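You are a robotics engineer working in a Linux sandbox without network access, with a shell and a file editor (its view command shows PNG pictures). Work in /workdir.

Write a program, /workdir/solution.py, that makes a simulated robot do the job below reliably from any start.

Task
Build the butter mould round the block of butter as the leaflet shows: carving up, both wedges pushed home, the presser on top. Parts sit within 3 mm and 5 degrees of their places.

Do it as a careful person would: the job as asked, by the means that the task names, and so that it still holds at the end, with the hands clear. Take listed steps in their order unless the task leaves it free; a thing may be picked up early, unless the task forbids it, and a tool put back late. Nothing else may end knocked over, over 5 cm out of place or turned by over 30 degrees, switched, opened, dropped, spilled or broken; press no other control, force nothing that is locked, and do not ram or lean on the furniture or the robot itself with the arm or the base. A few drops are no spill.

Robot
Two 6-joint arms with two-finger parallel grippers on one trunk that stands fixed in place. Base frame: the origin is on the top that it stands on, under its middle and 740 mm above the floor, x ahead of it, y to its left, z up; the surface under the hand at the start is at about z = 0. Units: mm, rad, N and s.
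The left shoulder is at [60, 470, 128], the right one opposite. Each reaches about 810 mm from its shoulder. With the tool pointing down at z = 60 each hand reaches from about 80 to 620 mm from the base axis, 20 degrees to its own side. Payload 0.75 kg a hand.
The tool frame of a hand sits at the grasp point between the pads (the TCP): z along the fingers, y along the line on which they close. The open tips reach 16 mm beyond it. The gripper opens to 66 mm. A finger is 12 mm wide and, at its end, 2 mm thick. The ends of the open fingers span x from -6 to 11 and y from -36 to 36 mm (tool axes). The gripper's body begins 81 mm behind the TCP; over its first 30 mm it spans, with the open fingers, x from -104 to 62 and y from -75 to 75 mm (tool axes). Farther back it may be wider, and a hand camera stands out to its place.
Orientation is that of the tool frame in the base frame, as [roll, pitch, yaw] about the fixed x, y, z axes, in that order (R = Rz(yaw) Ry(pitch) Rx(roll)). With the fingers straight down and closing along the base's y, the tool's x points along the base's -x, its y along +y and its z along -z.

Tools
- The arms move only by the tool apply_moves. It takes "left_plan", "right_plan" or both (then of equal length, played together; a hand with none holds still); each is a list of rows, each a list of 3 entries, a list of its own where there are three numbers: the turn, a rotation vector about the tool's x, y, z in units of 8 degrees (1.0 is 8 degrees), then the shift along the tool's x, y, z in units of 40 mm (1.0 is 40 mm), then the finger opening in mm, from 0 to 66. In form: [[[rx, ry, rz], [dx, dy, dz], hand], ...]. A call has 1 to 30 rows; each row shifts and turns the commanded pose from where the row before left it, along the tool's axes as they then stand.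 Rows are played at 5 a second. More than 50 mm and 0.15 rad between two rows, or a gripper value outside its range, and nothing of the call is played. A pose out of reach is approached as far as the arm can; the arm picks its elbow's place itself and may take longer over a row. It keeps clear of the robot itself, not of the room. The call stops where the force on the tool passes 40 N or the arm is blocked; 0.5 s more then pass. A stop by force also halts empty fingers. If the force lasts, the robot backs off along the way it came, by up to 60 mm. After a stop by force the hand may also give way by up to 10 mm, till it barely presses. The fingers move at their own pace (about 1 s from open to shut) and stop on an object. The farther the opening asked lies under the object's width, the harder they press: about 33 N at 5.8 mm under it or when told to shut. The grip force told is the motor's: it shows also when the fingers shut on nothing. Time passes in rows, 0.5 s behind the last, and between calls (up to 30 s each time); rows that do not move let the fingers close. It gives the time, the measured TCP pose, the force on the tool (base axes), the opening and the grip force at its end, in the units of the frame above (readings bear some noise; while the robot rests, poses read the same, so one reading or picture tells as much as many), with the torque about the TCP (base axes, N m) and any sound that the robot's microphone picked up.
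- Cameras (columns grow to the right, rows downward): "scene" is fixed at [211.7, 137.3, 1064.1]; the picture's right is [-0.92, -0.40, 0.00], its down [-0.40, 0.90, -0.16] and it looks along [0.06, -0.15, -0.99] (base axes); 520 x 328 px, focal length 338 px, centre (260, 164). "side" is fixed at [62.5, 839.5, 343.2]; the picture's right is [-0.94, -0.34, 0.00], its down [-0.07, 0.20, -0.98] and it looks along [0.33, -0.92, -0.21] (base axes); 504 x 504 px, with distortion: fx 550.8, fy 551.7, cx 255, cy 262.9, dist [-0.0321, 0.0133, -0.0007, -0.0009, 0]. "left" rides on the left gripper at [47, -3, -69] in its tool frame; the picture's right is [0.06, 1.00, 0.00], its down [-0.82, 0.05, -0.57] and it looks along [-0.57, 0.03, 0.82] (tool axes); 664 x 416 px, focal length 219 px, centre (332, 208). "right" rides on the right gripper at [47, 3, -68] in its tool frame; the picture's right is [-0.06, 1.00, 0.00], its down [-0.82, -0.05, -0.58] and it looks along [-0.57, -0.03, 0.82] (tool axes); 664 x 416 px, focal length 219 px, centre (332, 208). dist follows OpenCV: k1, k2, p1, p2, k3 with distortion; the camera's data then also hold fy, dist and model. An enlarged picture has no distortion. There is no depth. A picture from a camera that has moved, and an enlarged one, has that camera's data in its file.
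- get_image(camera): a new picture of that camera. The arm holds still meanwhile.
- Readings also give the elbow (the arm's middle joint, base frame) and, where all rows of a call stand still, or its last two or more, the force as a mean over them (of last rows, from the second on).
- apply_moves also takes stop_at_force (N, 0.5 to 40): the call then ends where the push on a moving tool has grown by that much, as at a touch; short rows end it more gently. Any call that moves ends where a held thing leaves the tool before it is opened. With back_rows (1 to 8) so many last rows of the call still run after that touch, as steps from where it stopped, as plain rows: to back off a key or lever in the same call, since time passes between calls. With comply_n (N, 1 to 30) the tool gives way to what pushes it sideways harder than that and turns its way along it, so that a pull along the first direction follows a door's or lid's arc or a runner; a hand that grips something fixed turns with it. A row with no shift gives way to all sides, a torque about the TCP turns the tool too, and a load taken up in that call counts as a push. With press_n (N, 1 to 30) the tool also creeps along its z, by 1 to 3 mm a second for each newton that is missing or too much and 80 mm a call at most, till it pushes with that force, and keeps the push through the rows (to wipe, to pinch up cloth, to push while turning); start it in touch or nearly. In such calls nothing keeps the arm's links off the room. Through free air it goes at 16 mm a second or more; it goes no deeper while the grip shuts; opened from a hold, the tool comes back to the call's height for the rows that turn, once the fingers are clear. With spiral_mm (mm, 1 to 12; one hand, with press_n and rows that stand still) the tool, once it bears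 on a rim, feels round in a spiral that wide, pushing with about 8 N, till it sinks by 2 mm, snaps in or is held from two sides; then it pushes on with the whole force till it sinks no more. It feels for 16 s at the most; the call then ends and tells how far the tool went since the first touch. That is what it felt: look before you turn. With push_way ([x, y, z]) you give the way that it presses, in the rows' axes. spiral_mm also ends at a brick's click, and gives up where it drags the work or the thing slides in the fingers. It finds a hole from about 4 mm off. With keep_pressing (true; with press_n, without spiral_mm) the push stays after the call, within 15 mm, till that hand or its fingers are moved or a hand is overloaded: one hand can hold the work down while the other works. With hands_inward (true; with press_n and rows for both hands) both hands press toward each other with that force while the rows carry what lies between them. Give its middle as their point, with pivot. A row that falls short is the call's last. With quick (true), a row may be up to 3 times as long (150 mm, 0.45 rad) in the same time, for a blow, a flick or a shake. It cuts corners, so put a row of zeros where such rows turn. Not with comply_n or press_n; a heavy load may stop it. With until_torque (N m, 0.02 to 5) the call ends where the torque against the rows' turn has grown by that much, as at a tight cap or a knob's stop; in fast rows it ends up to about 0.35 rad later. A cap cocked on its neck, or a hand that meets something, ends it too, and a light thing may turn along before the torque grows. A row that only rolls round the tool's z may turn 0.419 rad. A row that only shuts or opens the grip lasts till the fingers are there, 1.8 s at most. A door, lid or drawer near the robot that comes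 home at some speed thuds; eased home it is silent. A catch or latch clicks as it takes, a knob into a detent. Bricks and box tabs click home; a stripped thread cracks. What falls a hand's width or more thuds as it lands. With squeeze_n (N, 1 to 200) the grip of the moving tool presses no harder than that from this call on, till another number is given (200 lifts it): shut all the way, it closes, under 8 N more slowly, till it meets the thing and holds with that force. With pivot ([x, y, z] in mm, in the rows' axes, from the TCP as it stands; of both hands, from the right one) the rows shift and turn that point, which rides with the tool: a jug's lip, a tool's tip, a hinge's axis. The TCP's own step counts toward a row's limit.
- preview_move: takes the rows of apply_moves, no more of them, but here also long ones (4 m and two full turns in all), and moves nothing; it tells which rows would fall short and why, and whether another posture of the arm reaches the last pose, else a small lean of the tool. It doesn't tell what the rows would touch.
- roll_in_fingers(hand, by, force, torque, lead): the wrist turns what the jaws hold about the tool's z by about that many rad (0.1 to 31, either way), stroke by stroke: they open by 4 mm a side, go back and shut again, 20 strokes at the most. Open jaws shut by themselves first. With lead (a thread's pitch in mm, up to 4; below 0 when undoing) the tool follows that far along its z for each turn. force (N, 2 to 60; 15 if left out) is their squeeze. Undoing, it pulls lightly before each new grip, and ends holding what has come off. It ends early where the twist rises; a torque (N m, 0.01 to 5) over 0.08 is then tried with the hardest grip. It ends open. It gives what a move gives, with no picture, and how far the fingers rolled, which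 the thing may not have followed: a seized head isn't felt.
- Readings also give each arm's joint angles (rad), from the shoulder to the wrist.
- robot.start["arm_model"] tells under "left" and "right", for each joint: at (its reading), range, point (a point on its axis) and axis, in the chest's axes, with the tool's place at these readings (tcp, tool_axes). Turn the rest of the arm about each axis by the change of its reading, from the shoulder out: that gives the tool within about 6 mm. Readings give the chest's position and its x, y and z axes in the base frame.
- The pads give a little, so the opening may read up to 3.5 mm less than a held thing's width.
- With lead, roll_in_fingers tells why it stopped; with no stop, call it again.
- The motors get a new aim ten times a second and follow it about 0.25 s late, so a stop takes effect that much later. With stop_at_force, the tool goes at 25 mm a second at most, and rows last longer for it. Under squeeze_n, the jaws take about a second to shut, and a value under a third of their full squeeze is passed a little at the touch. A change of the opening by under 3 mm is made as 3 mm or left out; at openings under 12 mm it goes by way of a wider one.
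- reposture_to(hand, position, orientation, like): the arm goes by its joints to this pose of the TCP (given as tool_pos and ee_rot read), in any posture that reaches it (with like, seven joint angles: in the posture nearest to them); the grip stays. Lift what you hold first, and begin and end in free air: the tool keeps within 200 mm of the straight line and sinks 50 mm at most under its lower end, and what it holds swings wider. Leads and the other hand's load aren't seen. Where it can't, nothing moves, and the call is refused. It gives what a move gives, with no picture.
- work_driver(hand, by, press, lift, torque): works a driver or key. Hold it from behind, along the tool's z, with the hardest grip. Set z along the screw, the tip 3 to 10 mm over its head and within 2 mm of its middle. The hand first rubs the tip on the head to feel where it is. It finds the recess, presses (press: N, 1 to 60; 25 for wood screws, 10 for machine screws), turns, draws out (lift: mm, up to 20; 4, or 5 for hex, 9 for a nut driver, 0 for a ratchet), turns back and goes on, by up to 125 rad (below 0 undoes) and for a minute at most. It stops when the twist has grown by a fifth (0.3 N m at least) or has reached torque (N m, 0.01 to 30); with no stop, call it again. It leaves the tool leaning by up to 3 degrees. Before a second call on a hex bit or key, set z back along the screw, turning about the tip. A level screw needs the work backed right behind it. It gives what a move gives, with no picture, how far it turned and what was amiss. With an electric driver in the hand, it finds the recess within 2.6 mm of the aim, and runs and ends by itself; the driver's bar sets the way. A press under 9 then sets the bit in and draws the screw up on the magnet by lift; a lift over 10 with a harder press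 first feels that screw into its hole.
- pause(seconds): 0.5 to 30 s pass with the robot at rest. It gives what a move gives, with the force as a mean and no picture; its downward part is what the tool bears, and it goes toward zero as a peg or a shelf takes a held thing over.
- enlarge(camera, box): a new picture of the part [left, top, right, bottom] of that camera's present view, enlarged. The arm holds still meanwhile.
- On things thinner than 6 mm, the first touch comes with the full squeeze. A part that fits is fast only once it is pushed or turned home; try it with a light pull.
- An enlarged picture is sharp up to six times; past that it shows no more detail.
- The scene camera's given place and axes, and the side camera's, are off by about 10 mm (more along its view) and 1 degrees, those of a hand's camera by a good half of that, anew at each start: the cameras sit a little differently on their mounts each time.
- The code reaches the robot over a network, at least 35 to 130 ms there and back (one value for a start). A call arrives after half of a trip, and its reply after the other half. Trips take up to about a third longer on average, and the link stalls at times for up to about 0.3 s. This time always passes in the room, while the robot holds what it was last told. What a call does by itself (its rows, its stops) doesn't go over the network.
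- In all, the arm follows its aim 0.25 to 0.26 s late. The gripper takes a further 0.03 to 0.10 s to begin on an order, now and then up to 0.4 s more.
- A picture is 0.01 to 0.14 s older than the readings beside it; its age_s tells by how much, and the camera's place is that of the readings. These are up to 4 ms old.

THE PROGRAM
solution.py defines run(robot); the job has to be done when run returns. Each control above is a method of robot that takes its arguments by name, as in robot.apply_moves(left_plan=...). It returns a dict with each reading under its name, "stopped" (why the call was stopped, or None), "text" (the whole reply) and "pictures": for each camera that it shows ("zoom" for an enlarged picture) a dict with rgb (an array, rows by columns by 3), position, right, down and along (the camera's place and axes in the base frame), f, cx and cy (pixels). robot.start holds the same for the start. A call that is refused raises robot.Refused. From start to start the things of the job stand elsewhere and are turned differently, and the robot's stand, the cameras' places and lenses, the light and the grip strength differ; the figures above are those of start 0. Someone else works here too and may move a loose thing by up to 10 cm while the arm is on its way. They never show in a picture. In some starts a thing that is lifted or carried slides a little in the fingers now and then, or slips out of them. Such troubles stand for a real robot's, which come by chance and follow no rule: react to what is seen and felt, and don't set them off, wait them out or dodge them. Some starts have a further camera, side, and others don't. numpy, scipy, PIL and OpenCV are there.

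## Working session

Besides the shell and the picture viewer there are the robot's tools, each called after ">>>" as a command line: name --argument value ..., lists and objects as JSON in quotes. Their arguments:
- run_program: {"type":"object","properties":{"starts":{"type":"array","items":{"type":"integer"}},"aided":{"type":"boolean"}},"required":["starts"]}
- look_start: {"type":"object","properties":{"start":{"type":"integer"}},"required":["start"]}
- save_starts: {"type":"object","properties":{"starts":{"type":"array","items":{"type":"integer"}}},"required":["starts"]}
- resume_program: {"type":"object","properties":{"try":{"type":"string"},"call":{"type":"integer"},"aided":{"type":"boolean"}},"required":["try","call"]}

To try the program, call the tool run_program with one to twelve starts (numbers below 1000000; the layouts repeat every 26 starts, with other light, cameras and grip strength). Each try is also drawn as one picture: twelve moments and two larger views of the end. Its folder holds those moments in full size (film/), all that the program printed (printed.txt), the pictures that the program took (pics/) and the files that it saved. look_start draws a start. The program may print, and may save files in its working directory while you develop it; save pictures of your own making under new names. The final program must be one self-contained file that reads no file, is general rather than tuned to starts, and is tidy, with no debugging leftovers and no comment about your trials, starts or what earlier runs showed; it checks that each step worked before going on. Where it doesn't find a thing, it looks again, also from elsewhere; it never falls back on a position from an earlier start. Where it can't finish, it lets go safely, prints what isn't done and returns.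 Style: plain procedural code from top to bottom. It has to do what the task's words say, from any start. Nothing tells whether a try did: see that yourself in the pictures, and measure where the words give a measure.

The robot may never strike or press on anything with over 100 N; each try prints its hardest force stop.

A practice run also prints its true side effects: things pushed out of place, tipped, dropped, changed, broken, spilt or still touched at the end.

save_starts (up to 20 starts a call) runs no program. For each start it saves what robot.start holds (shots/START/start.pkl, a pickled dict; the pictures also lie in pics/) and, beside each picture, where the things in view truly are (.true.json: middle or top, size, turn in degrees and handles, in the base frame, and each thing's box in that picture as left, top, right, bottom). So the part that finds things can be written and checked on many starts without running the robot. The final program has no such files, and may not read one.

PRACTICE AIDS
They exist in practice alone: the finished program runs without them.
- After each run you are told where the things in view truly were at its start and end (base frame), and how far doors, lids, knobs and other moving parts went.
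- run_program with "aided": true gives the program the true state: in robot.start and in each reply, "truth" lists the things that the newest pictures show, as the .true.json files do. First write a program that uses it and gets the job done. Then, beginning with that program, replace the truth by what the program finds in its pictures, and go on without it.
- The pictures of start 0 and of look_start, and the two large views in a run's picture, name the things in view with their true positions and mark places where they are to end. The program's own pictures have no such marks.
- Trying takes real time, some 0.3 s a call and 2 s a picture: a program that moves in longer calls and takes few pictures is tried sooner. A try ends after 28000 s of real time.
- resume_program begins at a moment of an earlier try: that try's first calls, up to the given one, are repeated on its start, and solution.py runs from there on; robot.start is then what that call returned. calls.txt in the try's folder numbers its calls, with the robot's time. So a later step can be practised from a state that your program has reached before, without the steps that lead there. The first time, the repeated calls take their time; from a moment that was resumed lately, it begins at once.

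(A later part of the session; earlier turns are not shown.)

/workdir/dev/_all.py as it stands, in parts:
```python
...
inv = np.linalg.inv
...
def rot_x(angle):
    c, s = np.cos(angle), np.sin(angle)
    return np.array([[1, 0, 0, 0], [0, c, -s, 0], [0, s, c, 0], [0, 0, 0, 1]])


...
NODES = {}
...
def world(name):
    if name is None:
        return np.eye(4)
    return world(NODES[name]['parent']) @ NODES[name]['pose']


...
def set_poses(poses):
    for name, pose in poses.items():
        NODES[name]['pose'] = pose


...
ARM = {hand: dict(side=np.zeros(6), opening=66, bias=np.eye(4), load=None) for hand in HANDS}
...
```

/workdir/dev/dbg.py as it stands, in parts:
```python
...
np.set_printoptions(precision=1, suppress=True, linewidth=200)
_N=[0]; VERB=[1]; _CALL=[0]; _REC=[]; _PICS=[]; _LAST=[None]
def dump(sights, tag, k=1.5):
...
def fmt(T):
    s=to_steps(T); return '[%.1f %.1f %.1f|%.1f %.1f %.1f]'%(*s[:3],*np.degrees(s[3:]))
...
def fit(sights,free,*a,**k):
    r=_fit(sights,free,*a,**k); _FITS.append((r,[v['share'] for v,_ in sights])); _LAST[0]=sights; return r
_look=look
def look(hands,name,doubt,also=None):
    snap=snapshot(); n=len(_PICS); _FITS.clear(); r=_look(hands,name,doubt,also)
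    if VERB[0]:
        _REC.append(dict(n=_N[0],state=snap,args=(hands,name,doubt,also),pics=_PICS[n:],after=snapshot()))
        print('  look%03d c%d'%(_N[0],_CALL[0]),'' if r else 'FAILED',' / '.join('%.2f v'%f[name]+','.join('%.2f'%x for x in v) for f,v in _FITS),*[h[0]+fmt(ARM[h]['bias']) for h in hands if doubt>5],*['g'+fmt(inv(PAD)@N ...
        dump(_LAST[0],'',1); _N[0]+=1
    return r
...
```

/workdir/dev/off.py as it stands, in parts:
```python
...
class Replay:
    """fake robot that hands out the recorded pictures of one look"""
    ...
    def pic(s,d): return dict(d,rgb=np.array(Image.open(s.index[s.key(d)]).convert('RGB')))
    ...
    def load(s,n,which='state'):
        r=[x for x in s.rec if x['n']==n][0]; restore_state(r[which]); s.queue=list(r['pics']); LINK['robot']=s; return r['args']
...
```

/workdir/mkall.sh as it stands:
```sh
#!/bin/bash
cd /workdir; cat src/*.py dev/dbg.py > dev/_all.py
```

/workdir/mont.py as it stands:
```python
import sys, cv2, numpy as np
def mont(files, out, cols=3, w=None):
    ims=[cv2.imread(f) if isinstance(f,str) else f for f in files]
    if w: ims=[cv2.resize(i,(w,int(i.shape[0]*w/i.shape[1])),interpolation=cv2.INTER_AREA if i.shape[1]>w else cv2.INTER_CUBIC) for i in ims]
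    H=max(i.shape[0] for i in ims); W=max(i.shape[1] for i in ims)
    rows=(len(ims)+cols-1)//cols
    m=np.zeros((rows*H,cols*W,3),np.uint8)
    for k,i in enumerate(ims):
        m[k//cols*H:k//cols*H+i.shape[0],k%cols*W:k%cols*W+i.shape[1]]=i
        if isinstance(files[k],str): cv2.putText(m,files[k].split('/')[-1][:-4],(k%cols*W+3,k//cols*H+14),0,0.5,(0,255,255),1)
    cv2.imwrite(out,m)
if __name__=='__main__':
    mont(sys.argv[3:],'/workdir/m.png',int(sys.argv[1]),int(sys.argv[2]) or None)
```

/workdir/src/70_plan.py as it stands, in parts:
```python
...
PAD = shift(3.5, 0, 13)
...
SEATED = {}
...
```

```bash
cd /workdir && cut -c1-170 runs/017_start10/printed.txt | sed -n 1,150p
```

```text
SEARCH scene camera 10 missing []
PLAN c28 plate left 1.7 at[30.  0.  8.] z[-0.2  0.  -1. ] x[-1.   0.   0.2] 2s
  look000 c32  0.96 v0.96 l[-6.5 -6.6 0.9|-3.2 0.8 -4.1] go
  look001 c34  0.97 v0.97 go 1.1
  look002 c37  0.97 v0.97 go 2.0 0.4
  look003 c47  0.92 v0.94,0.87 l[-4.6 -6.0 1.0|-2.0 1.9 -1.8] r[-1.6 5.1 2.5|1.8 -1.1 -2.5] g[-0.1 -0.0 -0.3|0.1 0.1 0.7] go 0.9 2.5
  look004 c55  0.95 v0.93,0.90 go 2.6 2.3 2.0 1.9 0.9 1.9
      misfit 2.5 1.8 [-2.3 0.2 1.1|0.1 0.6 0.3]
  look005 c60  0.96 v0.89,0.90 go 1.3 1.3 0.7
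      misfit 1.4 0.8 [-0.2 -1.2 -0.7|0.0 0.1 -0.2]
  look006 c63  0.95 v0.90,0.90 go 0.9
      misfit 1.5 0.8 [-0.7 -0.8 -0.5|-0.3 0.1 -0.4]
  look007 c71  0.97 v0.92,0.90 go 0.8 1.4 0.8 2.8 1.5 1.8
      misfit 2.2 1.3 [-0.2 -2.0 1.2|-0.1 -0.0 -0.2]
  look008 c79  0.97 v0.89,0.90 go 2.6 1.2 1.8 1.5 2.4 2.9
      misfit 0.3 3.0 [-0.2 0.0 2.9|-0.0 0.2 0.1]
  look009 c83  0.96 v0.91,0.86 go 2.4 3.3
      misfit 0.9 0.2 [0.8 0.0 0.0|0.2 0.1 0.1]
  look010 c88  0.96 v0.91,0.88 go 3.4
      misfit 0.7 0.3 [0.7 -0.0 -0.1|-0.1 0.1 0.0]
PLAN c88 butter left 0.2 at[ 0.  0. 34.] z[ 0. -0. -1.] x[1. 0. 0.] 1s
  look011 c93  0.95 v0.95 l[-1.0 -5.8 -1.3|-2.8 0.5 -1.7] go
  look012 c96  0.95 v0.95 go 1.8 1.4
  look013 c98  0.91 v0.91 go 1.2
  look014 c108  0.90 v0.88,0.94 l[-3.6 -5.0 1.7|-3.2 1.1 -1.8] r[-0.7 3.3 4.4|1.6 -0.6 -2.6] g[0.7 0.1 -0.6|0.5 0.5 0.3] go 1.2 4.5
  look015 c115  0.78 v0.84,0.88 go 2.1 2.3 1.2 1.4 0.2
      misfit 0.7 0.8 [0.4 -0.5 -0.5|-0.3 0.2 0.1]
  look016 c118  0.78 v0.83,0.88 go 1.7
      misfit 1.5 1.1 [0.0 1.2 0.9|0.0 0.2 0.3]
  look017 c123  0.90 v0.88,0.87 go 3.0
      misfit 2.3 0.2 [0.3 1.7 -0.2|-0.1 -0.0 0.6]
PLAN c123 side board 1 left 0.7 at[ 0.  0. 72.] z[ 0.  0. -1.] x[-1.  0.  0.] 1s
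  look018 c127  0.96 v0.97 l[-3.6 -8.3 -1.0|-3.0 0.3 -2.1] go
  look019 c129  0.96 v0.98 go 1.3
  look020 c131  0.95 v0.97 go 0.7
  look021 c140  0.79 v0.90,0.77 l[-4.1 -6.6 1.4|-2.5 1.4 -2.2] r[-0.5 3.7 1.6|1.2 -1.4 -2.3] g[-0.4 -0.1 0.4|-0.1 -0.5 0.1] go 0.9 3.6
  look022 c147  0.90 v0.95,0.81 go 2.3 1.9 1.5 1.7 0.9
      misfit 0.9 1.6 [-0.3 -0.6 1.1|0.3 0.3 0.2]
  look023 c155  0.85 v0.95,0.79 go 2.4 1.5 1.5 1.6 2.7 2.6
      misfit 2.5 1.1 [1.9 0.9 1.0|0.6 -0.0 0.4]
  look024 c158  0.84 v0.94,0.77 go 1.5
      misfit 0.5 2.0 [-0.2 -0.4 1.2|0.3 0.5 0.0]
  look025 c162  0.90 v0.93,0.81 go 2.7 3.7
      misfit 0.8 1.4 [-0.5 -0.2 0.7|-0.6 0.4 -0.2]
  look026 c167  0.93 v0.92,0.85 go 2.7
      misfit 1.0 0.2 [0.2 -1.0 0.0|-0.6 -0.1 -0.0]
PLAN c167 side board 2 left 0.6 at[ 0.  0. 72.] z[ 0. -0. -1.] x[1. 0. 0.] 0s
  look027 c172  0.96 v0.97 l[-3.8 -7.0 -0.3|-2.5 -0.1 -1.8] go
  look028 c175  0.96 v0.97 go 2.3 0.9
  look029 c178  0.96 v0.97 go 3.9 0.7
  look030 c190  0.88 v0.90,0.86 l[-1.3 -7.6 1.4|-2.8 1.2 -2.2] r[-5.3 5.5 5.4|3.0 0.7 -0.6] g[0.3 0.0 0.7|-0.3 -0.5 -0.2] go 1.5 3.4
  look031 c194  0.89 v0.93,0.85 go 3.1 0.2
      misfit 1.6 0.9 [0.6 0.7 -0.4|0.2 -0.3 0.5]
  look032 c197  0.89 v0.93,0.84 go 0.5
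      misfit 0.9 1.1 [0.1 0.9 -0.6|0.1 -0.3 -0.0]
  look033 c205  0.93 v0.95,0.86 go 1.8 2.6 1.8 2.3 2.9 3.1
      misfit 2.9 4.1 [2.0 1.9 3.2|0.4 -0.5 0.2]
  look034 c208  0.92 v0.94,0.85 go 0.9
      misfit 0.8 0.4 [-0.2 0.7 0.0|-0.1 -0.3 0.0]
  look035 c212  0.93 v0.95,0.87 go 1.4 3.0
      misfit 0.3 0.3 [-0.2 -0.1 0.1|0.2 -0.1 -0.1]
  look036 c217  0.95 v0.96,0.87 go 1.6
      misfit 0.2 0.3 [-0.1 0.0 0.2|0.3 -0.1 -0.1]
PLAN c217 end board 1 right 1.1 at[ 0.  0. 68.] z[-0.3 -0.  -0.9] x[ 0.9  0.  -0.3] 2s
  look037 c222  0.92 v0.89 r[-9.9 1.9 2.8|1.8 -1.3 -1.2] go
  look038 c224  0.92 v0.83 go 1.4
  look039 c228  0.70 v0.77 go 3.4 2.6 0.7
  look040 c237  0.84 v0.88,0.88 r[-5.3 2.7 3.0|2.0 -0.6 -2.5] l[-1.6 -8.0 5.8|-3.5 -1.0 -1.2] g[-1.0 0.0 -0.3|0.4 -0.1 -0.0] go 0.8 2.4
  look041 c245  0.81 v0.86,0.90 go 3.4 2.5 3.9 3.7 2.6 1.4
      misfit 2.7 0.2 [1.6 -2.0 -0.0|-0.0 -0.2 0.2]
  look042 c253  0.79 v0.85,0.89 go 1.4 1.2 1.4 2.5 5.8 2.8
      misfit 4.5 0.4 [3.5 -2.8 -0.2|-0.1 -0.4 0.0]
  look043 c261  0.84 v0.87,0.91 go 3.2 3.1 3.3 3.9 4.1 1.2
      misfit 1.3 0.3 [0.0 -1.3 0.1|0.1 0.2 -0.0]
    WIGGLE [4.4 5.9 1.2]
  look044 c273  0.80 v0.87,0.91 go 3.0 5.2 2.3 3.6 2.9 3.7 4.0 3.4 4.1
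      misfit 0.8 1.6 [0.2 0.5 0.7|-0.1 1.4 -0.4]
  look045 c278  0.81 v0.91,0.91 go 2.6
      misfit 1.0 0.8 [-0.8 0.4 0.3|-0.3 0.7 -0.4]
PLAN c278 end board 2 right 0.7 at[ 0.  0. 68.] z[-0.2 -0.  -1. ] x[ 1.   0.  -0.2] 1s
  look046 c282  0.79 v0.84 r[-6.8 2.6 1.2|1.4 -1.8 -2.3] go
  look047 c285  0.82 v0.83 go 1.9 1.5
  look048 c288  0.71 v0.75 go 3.9 1.2
  look049 c300  0.87 v0.93,0.94 r[-6.4 4.6 2.9|2.3 -0.5 -2.4] l[-2.4 -9.3 6.0|-3.7 -0.4 -0.7] g[-0.8 0.1 0.3|0.2 -0.6 0.1] go 2.5 1.6 1.4 2.8
  look050 c308  0.83 v0.91,0.94 go 2.2 1.5 1.2 2.4 2.5 1.3
      misfit 1.3 1.4 [1.3 -0.1 1.3|0.1 0.1 -0.1]
  look051 c319  0.87 v0.85,0.92 go 1.5 1.0 1.1 1.8 1.5 1.2 1.0 1.4 3.2
      misfit 0.4 0.5 [0.1 -0.3 0.4|-0.4 0.1 -0.3]
  look052 c324  0.79 v0.84,0.95 go 3.8
      misfit 0.4 0.1 [-0.2 -0.3 0.0|-0.0 0.2 -0.0]
PLAN c324 wedge 1 right 1.0 at[ 0.  0. 87.] z[-0.  -0.5 -0.9] x[-0.  -0.9  0.5] 1s
  look053 c328  0.38 v0.50 / 0.44 v0.48 / 0.44 v0.56 r[-10.9 2.4 -3.6|0.1 -0.9 -2.5] go
  look054 c330  0.28 v0.59 / 0.43 v0.64 / 0.43 v0.64 go 1.5
  look055 c332  0.47 v0.69 / 0.47 v0.69 / 0.47 v0.69 go 0.3
  look056 c342  0.73 v0.81,0.88 r[-9.4 1.9 4.2|2.1 -0.2 -2.4] l[-3.5 -7.3 6.1|-2.5 -0.7 -0.8] g[-0.8 0.0 -1.2|0.0 0.2 -0.0] go 1.1 1.3
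  look057 c347  0.73 v0.82,0.89 go 3.8 3.8 0.9
      misfit 2.4 0.5 [-2.1 -1.2 0.5|-0.5 0.0 -0.0]
  look058 c354  0.75 v0.84,0.90 go 1.7 1.9 2.1 2.5 0.4
      misfit 2.1 0.2 [-2.1 -0.1 0.2|-0.1 0.3 -0.1]
  look059 c357  0.73 v0.82,0.89 go 0.6
      misfit 1.9 0.8 [-1.7 0.8 0.6|0.1 0.3 0.0]
  look060 c360  0.76 v0.85,0.89 go 0.4
      misfit 2.1 0.7 [-2.0 0.8 0.6|0.1 0.3 0.0]
  look061 c363  0.72 v0.82,0.89 go 0.6
      misfit 2.0 0.1 [-1.8 0.9 -0.1|0.2 0.3 0.0]
  look062 c366  0.69 v0.85,0.87 go 1.5
      misfit 2.2 2.2 [-2.0 0.8 2.0|-0.2 0.3 0.5]
  look063 c374  0.72 v0.84,0.89 go 2.2 2.2 1.6 1.6 1.5 1.6
      misfit 2.6 0.7 [-2.2 1.4 0.6|-0.1 -0.1 0.0]
  look064 c382  0.72 v0.85,0.89 go 1.7 1.9 1.7 3.2 2.4 2.4
      misfit 3.1 0.9 [-2.8 1.4 0.8|-0.0 -0.1 -0.2]
  look065 c389  0.69 v0.81,0.89 go 2.2 2.2 2.2 1.7 1.0
      misfit 2.5 1.8 [-2.1 -1.1 1.7|-0.5 0.4 0.1]
  look066 c392  0.70 v0.84,0.88 go 1.2
      misfit 1.8 0.8 [-1.2 1.3 0.7|0.3 0.2 -0.1]
    WIGGLE [ 3.3  6.9 -0.5]
  look067 c401  0.62 v0.84,0.88 go 0.3 2.1 4.1 4.6 1.6 3.0
      misfit 1.5 0.3 [-1.0 1.1 0.2|0.7 -0.1 0.2]
  look068 c405  0.62 v0.85,0.88 go 4.8
      misfit 1.9 1.7 [-1.1 1.4 -1.7|1.2 -0.0 0.1]
   force [-1.3 -1.4  6.8] [1.3 0.  5.1]
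  look069 c409  0.64 v0.85,0.87 go 8.6
      misfit 3.4 1.4 [-1.6 2.9 -1.3|2.3 0.3 -0.1]
   force [-1.7 -2.9  9.8] [1.3 0.9 9.1]
  look070 c413  0.66 v0.87,0.88 go 12.6
      misfit 2.5 1.7 [-1.2 2.1 -1.6|1.8 0.1 -0.0]
   force [-1.2 -2.1 12.5] [ 1.3  1.7 12.7]
  look071 c419  0.64 v0.89,0.87 go 1.4 2.0
      misfit 2.9 1.7 [-1.3 2.5 -1.5|2.0 0.3 0.1]
PLAN c419 wedge 2 right 0.2 at[ 0.  0. 87.] z[ 0.   0.2 -1. ] x[0.  1.  0.2] 1s
  look072 c424 FAILED 0.34 v0.56 / 0.34 v0.57 / 0.34 v0.57 r[-9.6 2.1 4.8|2.0 -0.2 -2.3] go
real 509 s, cpu 97 s
Traceback (most recent call last):
  File "solution.py", line 1643, in run
    try: _run(_Robot(robot))
         ~~~~^^^^^^^^^^^^^^^
  File "solution.py", line 1546, in run
    bring(sort)
    ~~~~~^^^^^^
  File "solution.py", line 1531, in bring
    pick_up(OTHER[hand] if 'giving' in plan else hand, part, plan.get('giving', plan['grasp']))
    ~~~~~~~^^^^^^^^^^^^^^^^^^^^^^^^^^^^^^^^^^^^^^^^^^^^^^^^^^^^^^^^^^^^^^^^^^^^^^^^^^^^^^^^^^^^
  File "solution.py", line 1405, in pick_up
    take_hold(hand, part, grasp)
    ~~~~~~~~~^^^^^^^^^^^^^^^^^^^
  File "solution.py", line 1387, in take_hold
```

View /workdir/runs/017_start10/d072.jpg

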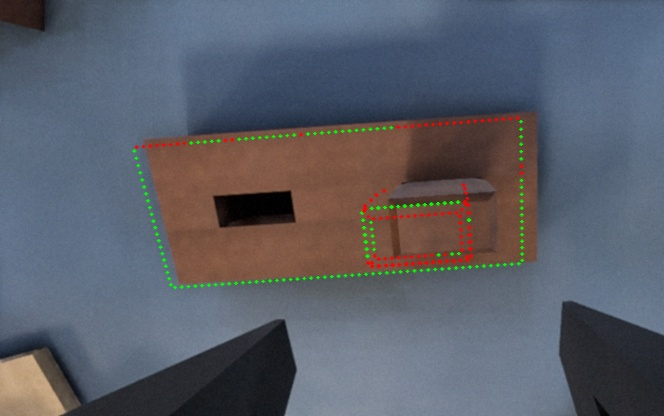

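View /workdir/runs/017_start10/d071.jpg

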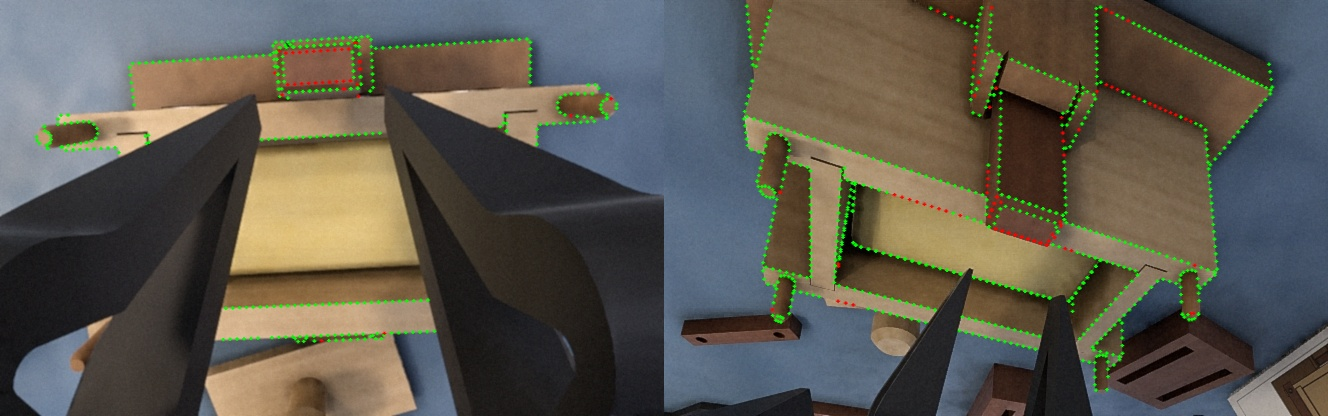

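```bash
cd /workdir && cat > dev/raw.py <<'E'
# usage: raw.py RUN gain n[:k] ... -> m.png with the raw pictures of these looks
exec(open('/workdir/dev/off.py').read())
R=Replay(sys.argv[1]); g=float(sys.argv[2]); ims=[]
for a in sys.argv[3:]:
    n,_,k=a.partition(':'); r=[x for x in R.rec if x['n']==int(n)][0]
    for p in (r['pics'] if not k else [r['pics'][int(k)]]):
        ims.append(np.clip(R.pic(p)['rgb'][...,::-1]*g,0,255).astype(np.uint8))
if len(ims)%2 and len(ims)>1: ims.append(ims[0]*0)
cv2.imwrite('/workdir/m.png',np.vstack([np.hstack(ims[i:i+2]) for i in range(0,len(ims),2)]))
E
python3 dev/raw.py 017_start10 1.6 53 55 56:1 57:1 72 46 && echo ok
```

```text
ok
```

View /workdir/m.png

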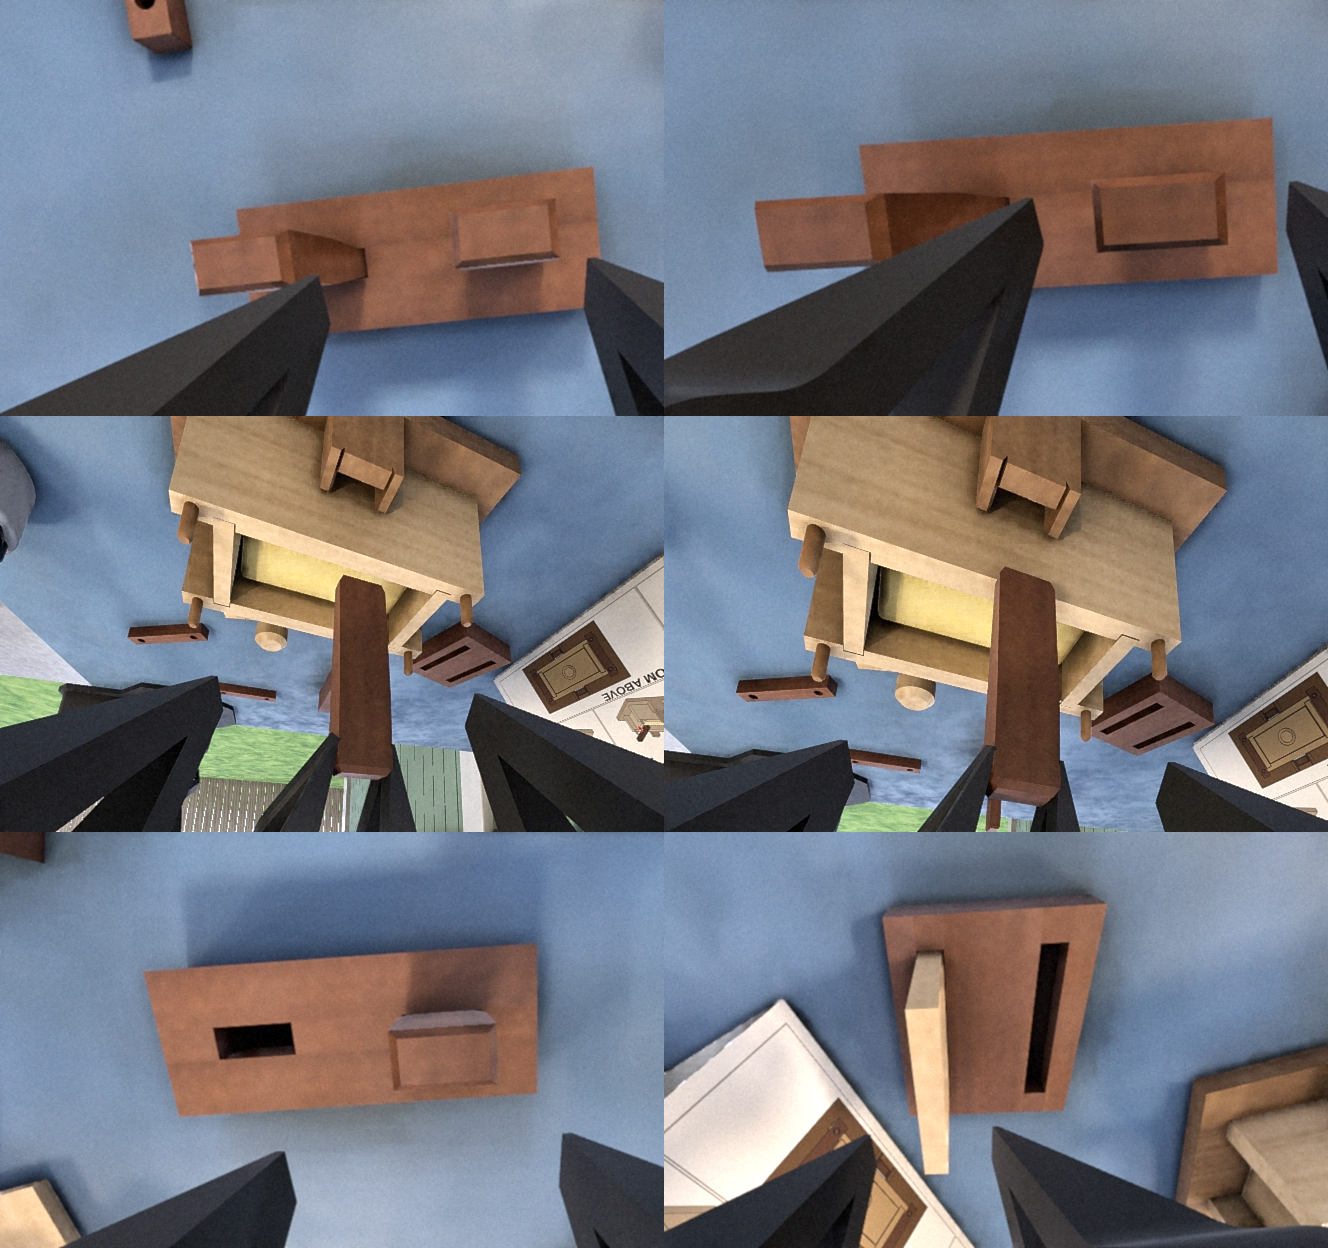

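```bash
cd /workdir && python3 - <<'E'
p='dev/dbg.py'; s=open(p).read()
s=s.replace("_LAST[0]=sights; return r","_LAST[0]=sights; _LASTP[0]={n:d['pose'] for n,d in NODES.items()}; return r").replace("_LAST=[None]","_LAST=[None]; _LASTP=[None]; DK=[1]")
s=s.replace("        dump(_LAST[0],'',1); _N[0]+=1","        now={n:d['pose'] for n,d in NODES.items()}; set_poses(_LASTP[0]); dump(_LAST[0],'',DK[0]); set_poses(now); _N[0]+=1")
open(p,'w').write(s)
E
./mkall.sh; cat > dev/w1.py <<'E'
exec(open('dev/off.py').read())
import os; os.chdir('/tmp')
R=Replay('017_start10')
for n in (53,54,55,72,46,48): R.look(n)
os.system('cd /workdir; python3 mont.py 2 664 '+' '.join('/tmp/d%03d.jpg'%n for n in (53,54,55,72,46,48)))
E
python3 dev/w1.py
```

```text
  look053 c0  0.38 v0.53 / 0.45 v0.49 / 0.44 v0.56 r[-10.9 2.4 -3.6|0.1 -0.9 -2.5] go
  look054 c0  0.28 v0.59 / 0.43 v0.64 / 0.43 v0.64 go
  look055 c0  0.47 v0.69 / 0.47 v0.69 / 0.47 v0.69 go
  look072 c0 FAILED 0.34 v0.56 / 0.34 v0.57 / 0.34 v0.57 r[-9.6 2.1 4.8|2.0 -0.2 -2.3] go
  look046 c0  0.79 v0.84 r[-6.8 2.6 1.2|1.4 -1.8 -2.3] go
  look048 c0  0.71 v0.75 go
```

View /workdir/m.png

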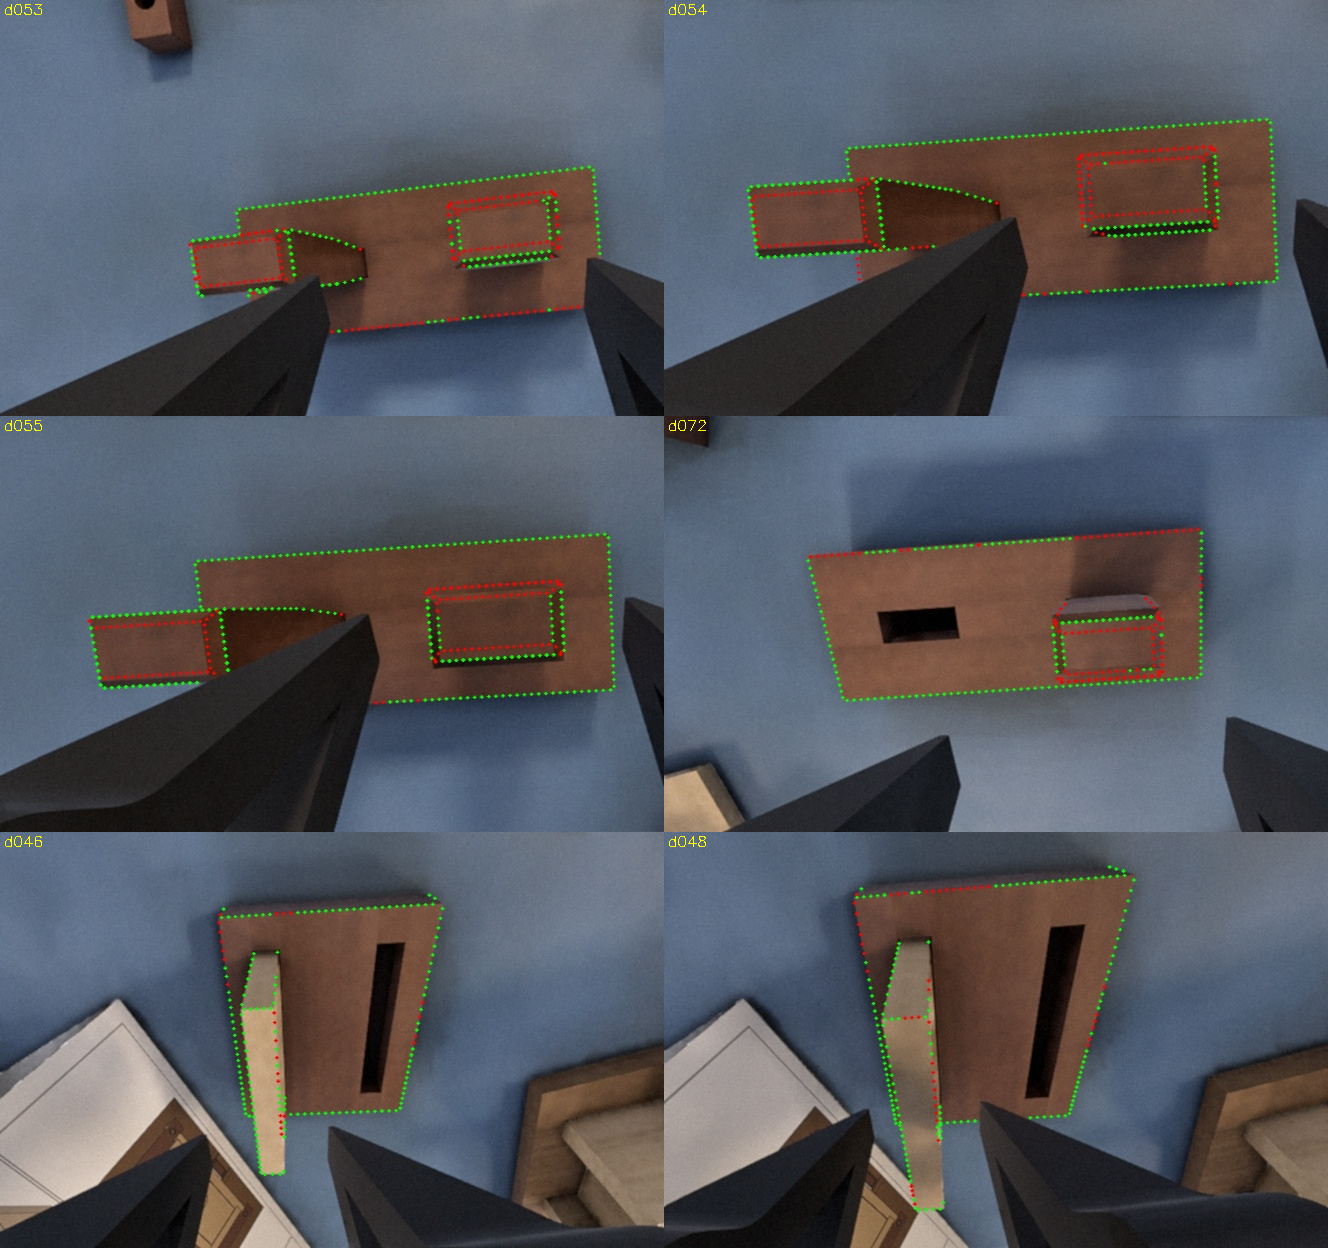

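```bash
cd /workdir && cat > dev/w2.py <<'E'
exec(open('dev/off.py').read())
import os; os.chdir('/tmp')
R=Replay('017_start10')
for n in range(57,67):
    out=[]
    for which in('state','after'):
        R.load(n,which); B=inv(world('bed'))
        print(n,which,'part',fmt(B@world('wedge 1')@inv(rot_x(-0.058))),'hand',(B@world('right'))[:3,3].round(1),'read',ARM['right']['read'][:3,3].round(1),'grip',fmt(inv(PAD)@NODES['right grip']['pose']),'bed',fmt(world('bed')))
print([fmt(s) for s in SEATED.values()])
E
python3 dev/w2.py
```

```text
57 state part [-1.1 -50.0 101.6|6.6 0.2 -0.0] hand [ -0.8 -47.2 195.8] read [280.8  84.5 191.6] grip [-0.8 0.0 -1.2|0.0 0.2 -0.0] bed [264.8 39.6 -0.0|-0.0 0.0 173.0]
57 after part [-2.2 -50.9 102.3|6.2 0.0 -0.0] hand [ -2.1 -47.4 196.8] read [282.3  84.  192.2] grip [-0.9 0.0 -1.0|0.1 0.5 0.2] bed [264.8 39.6 -0.0|-0.0 0.0 173.0]
58 state part [-0.9 -49.9 101.6|6.6 0.4 -0.1] hand [ -0.3 -47.1 196.1] read [280.5  84.  191.6] grip [-0.9 0.0 -1.0|0.1 0.5 0.2] bed [264.8 39.6 -0.0|-0.0 0.0 173.0]
58 after part [-2.2 -49.7 102.0|6.5 0.3 -0.1] hand [ -1.7 -46.8 196.5] read [282.   83.8 191.9] grip [-0.9 -0.0 -1.0|0.1 0.5 0.2] bed [264.9 39.6 -0.0|-0.0 0.0 173.0]
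59 state part [-0.4 -48.9 102.2|6.8 0.3 -0.0] hand [  0.2 -46.4 196.6] read [280.1  83.6 192.1] grip [-0.9 -0.0 -1.0|0.1 0.5 0.2] bed [264.9 39.6 -0.0|-0.0 0.0 173.0]
59 after part [-1.8 -48.8 102.5|6.8 0.3 0.0] hand [ -1.4 -46.3 197. ] read [281.5  83.2 192.6] grip [-0.9 -0.0 -1.0|0.1 0.5 0.2] bed [264.8 39.6 -0.0|-0.0 0.0 173.0]
60 state part [-0.9 -49.1 102.1|6.8 0.4 -0.0] hand [ -0.2 -46.6 196.6] read [280.3  83.6 192.1] grip [-0.9 -0.0 -1.0|0.1 0.5 0.2] bed [264.8 39.6 -0.0|-0.0 0.0 173.0]
60 after part [-2.1 -48.9 102.5|6.8 0.3 0.0] hand [ -1.5 -46.4 197.1] read [281.7  83.3 192.6] grip [-0.9 0.0 -1.0|0.2 0.5 0.1] bed [264.8 39.6 -0.0|-0.0 0.0 173.0]
61 state part [-0.5 -48.7 101.5|6.9 0.3 0.1] hand [  0.1 -46.4 196. ] read [280.1  83.5 191.5] grip [-0.9 0.0 -1.0|0.2 0.5 0.1] bed [264.8 39.6 -0.0|-0.0 0.0 173.0]
61 after part [-1.9 -48.7 101.8|6.8 0.3 0.0] hand [ -1.3 -46.3 196.4] read [281.5  82.9 191.9] grip [-1.0 0.0 -0.9|0.1 0.5 0.2] bed [264.8 39.6 -0.0|-0.0 0.0 173.0]
62 state part [-0.5 -47.3 69.2|6.6 0.3 0.4] hand [ -0.1 -44.5 163.8] read [280.   81.3 159.3] grip [-1.0 0.0 -0.9|0.1 0.5 0.2] bed [264.8 39.6 -0.0|-0.0 0.0 173.0]
62 after part [-2.0 -47.2 70.0|6.5 0.3 0.5] hand [ -1.6 -44.2 164.7] read [281.4  80.9 159.8] grip [-1.0 0.0 -0.8|0.2 0.6 0.1] bed [264.8 39.6 -0.0|-0.0 0.0 172.9]
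63 state part [-0.9 -46.3 68.4|6.8 0.0 0.0] hand [ -0.8 -43.9 163.1] read [280.6  80.7 158.2] grip [-1.0 0.0 -0.8|0.2 0.6 0.1] bed [264.8 39.6 -0.0|-0.0 0.0 172.9]
63 after part [-2.2 -46.5 68.6|6.6 -0.1 0.0] hand [ -2.3 -43.7 163.4] read [281.8  80.3 158.6] grip [-1.0 0.0 -0.8|0.2 0.7 0.1] bed [264.8 39.6 -0.0|-0.0 0.0 173.0]
64 state part [-2.0 -46.6 68.5|6.7 -0.0 -0.2] hand [ -2.  -44.  163.2] read [281.5  80.7 158.4] grip [-1.0 0.0 -0.8|0.2 0.7 0.1] bed [264.8 39.6 -0.0|-0.0 0.0 173.0]
64 after part [-2.8 -46.5 68.8|6.6 -0.1 -0.2] hand [ -2.9 -43.7 163.5] read [282.5  80.2 158.8] grip [-1.0 -0.0 -0.8|0.2 0.7 0.1] bed [264.8 39.6 -0.0|-0.0 0.0 173.0]
65 state part [-0.7 -48.2 68.9|6.6 0.4 0.1] hand [  0.1 -45.4 163.6] read [279.8  82.2 158.9] grip [-1.0 -0.0 -0.8|0.2 0.7 0.1] bed [264.8 39.6 -0.0|-0.0 0.0 173.0]
65 after part [-2.1 -49.1 69.5|6.2 0.4 0.1] hand [ -1.3 -45.6 164.2] read [281.4  82.5 159.5] grip [-0.9 0.0 -0.8|0.1 0.9 0.0] bed [264.8 39.6 -0.0|-0.0 0.0 172.9]
66 state part [0.1 -46.6 68.1|6.8 0.3 -0.1] hand [  0.7 -44.1 162.8] read [279.2  81.3 158.1] grip [-0.9 0.0 -0.8|0.1 0.9 0.0] bed [264.8 39.6 -0.0|-0.0 0.0 172.9]
66 after part [-1.2 -46.5 68.7|6.9 0.2 -0.1] hand [ -0.8 -44.3 163.4] read [280.8  81.  158.7] grip [-1.0 -0.0 -0.8|0.2 0.6 0.1] bed [264.9 39.6 -0.0|-0.0 0.0 173.0]
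['[0.0 0.0 18.0|0.0 0.0 0.0]', '[0.0 0.0 33.0|0.0 0.0 0.0]', '[0.0 36.0 12.0|0.0 0.0 0.0]', '[-0.0 -36.0 12.0|0.0 0.0 180.0]', '[-65.0 0.0 18.0|0.0 0.0 90.0]', '[65.0 0.0 18.0|0.0 0.0 90.0]']
```

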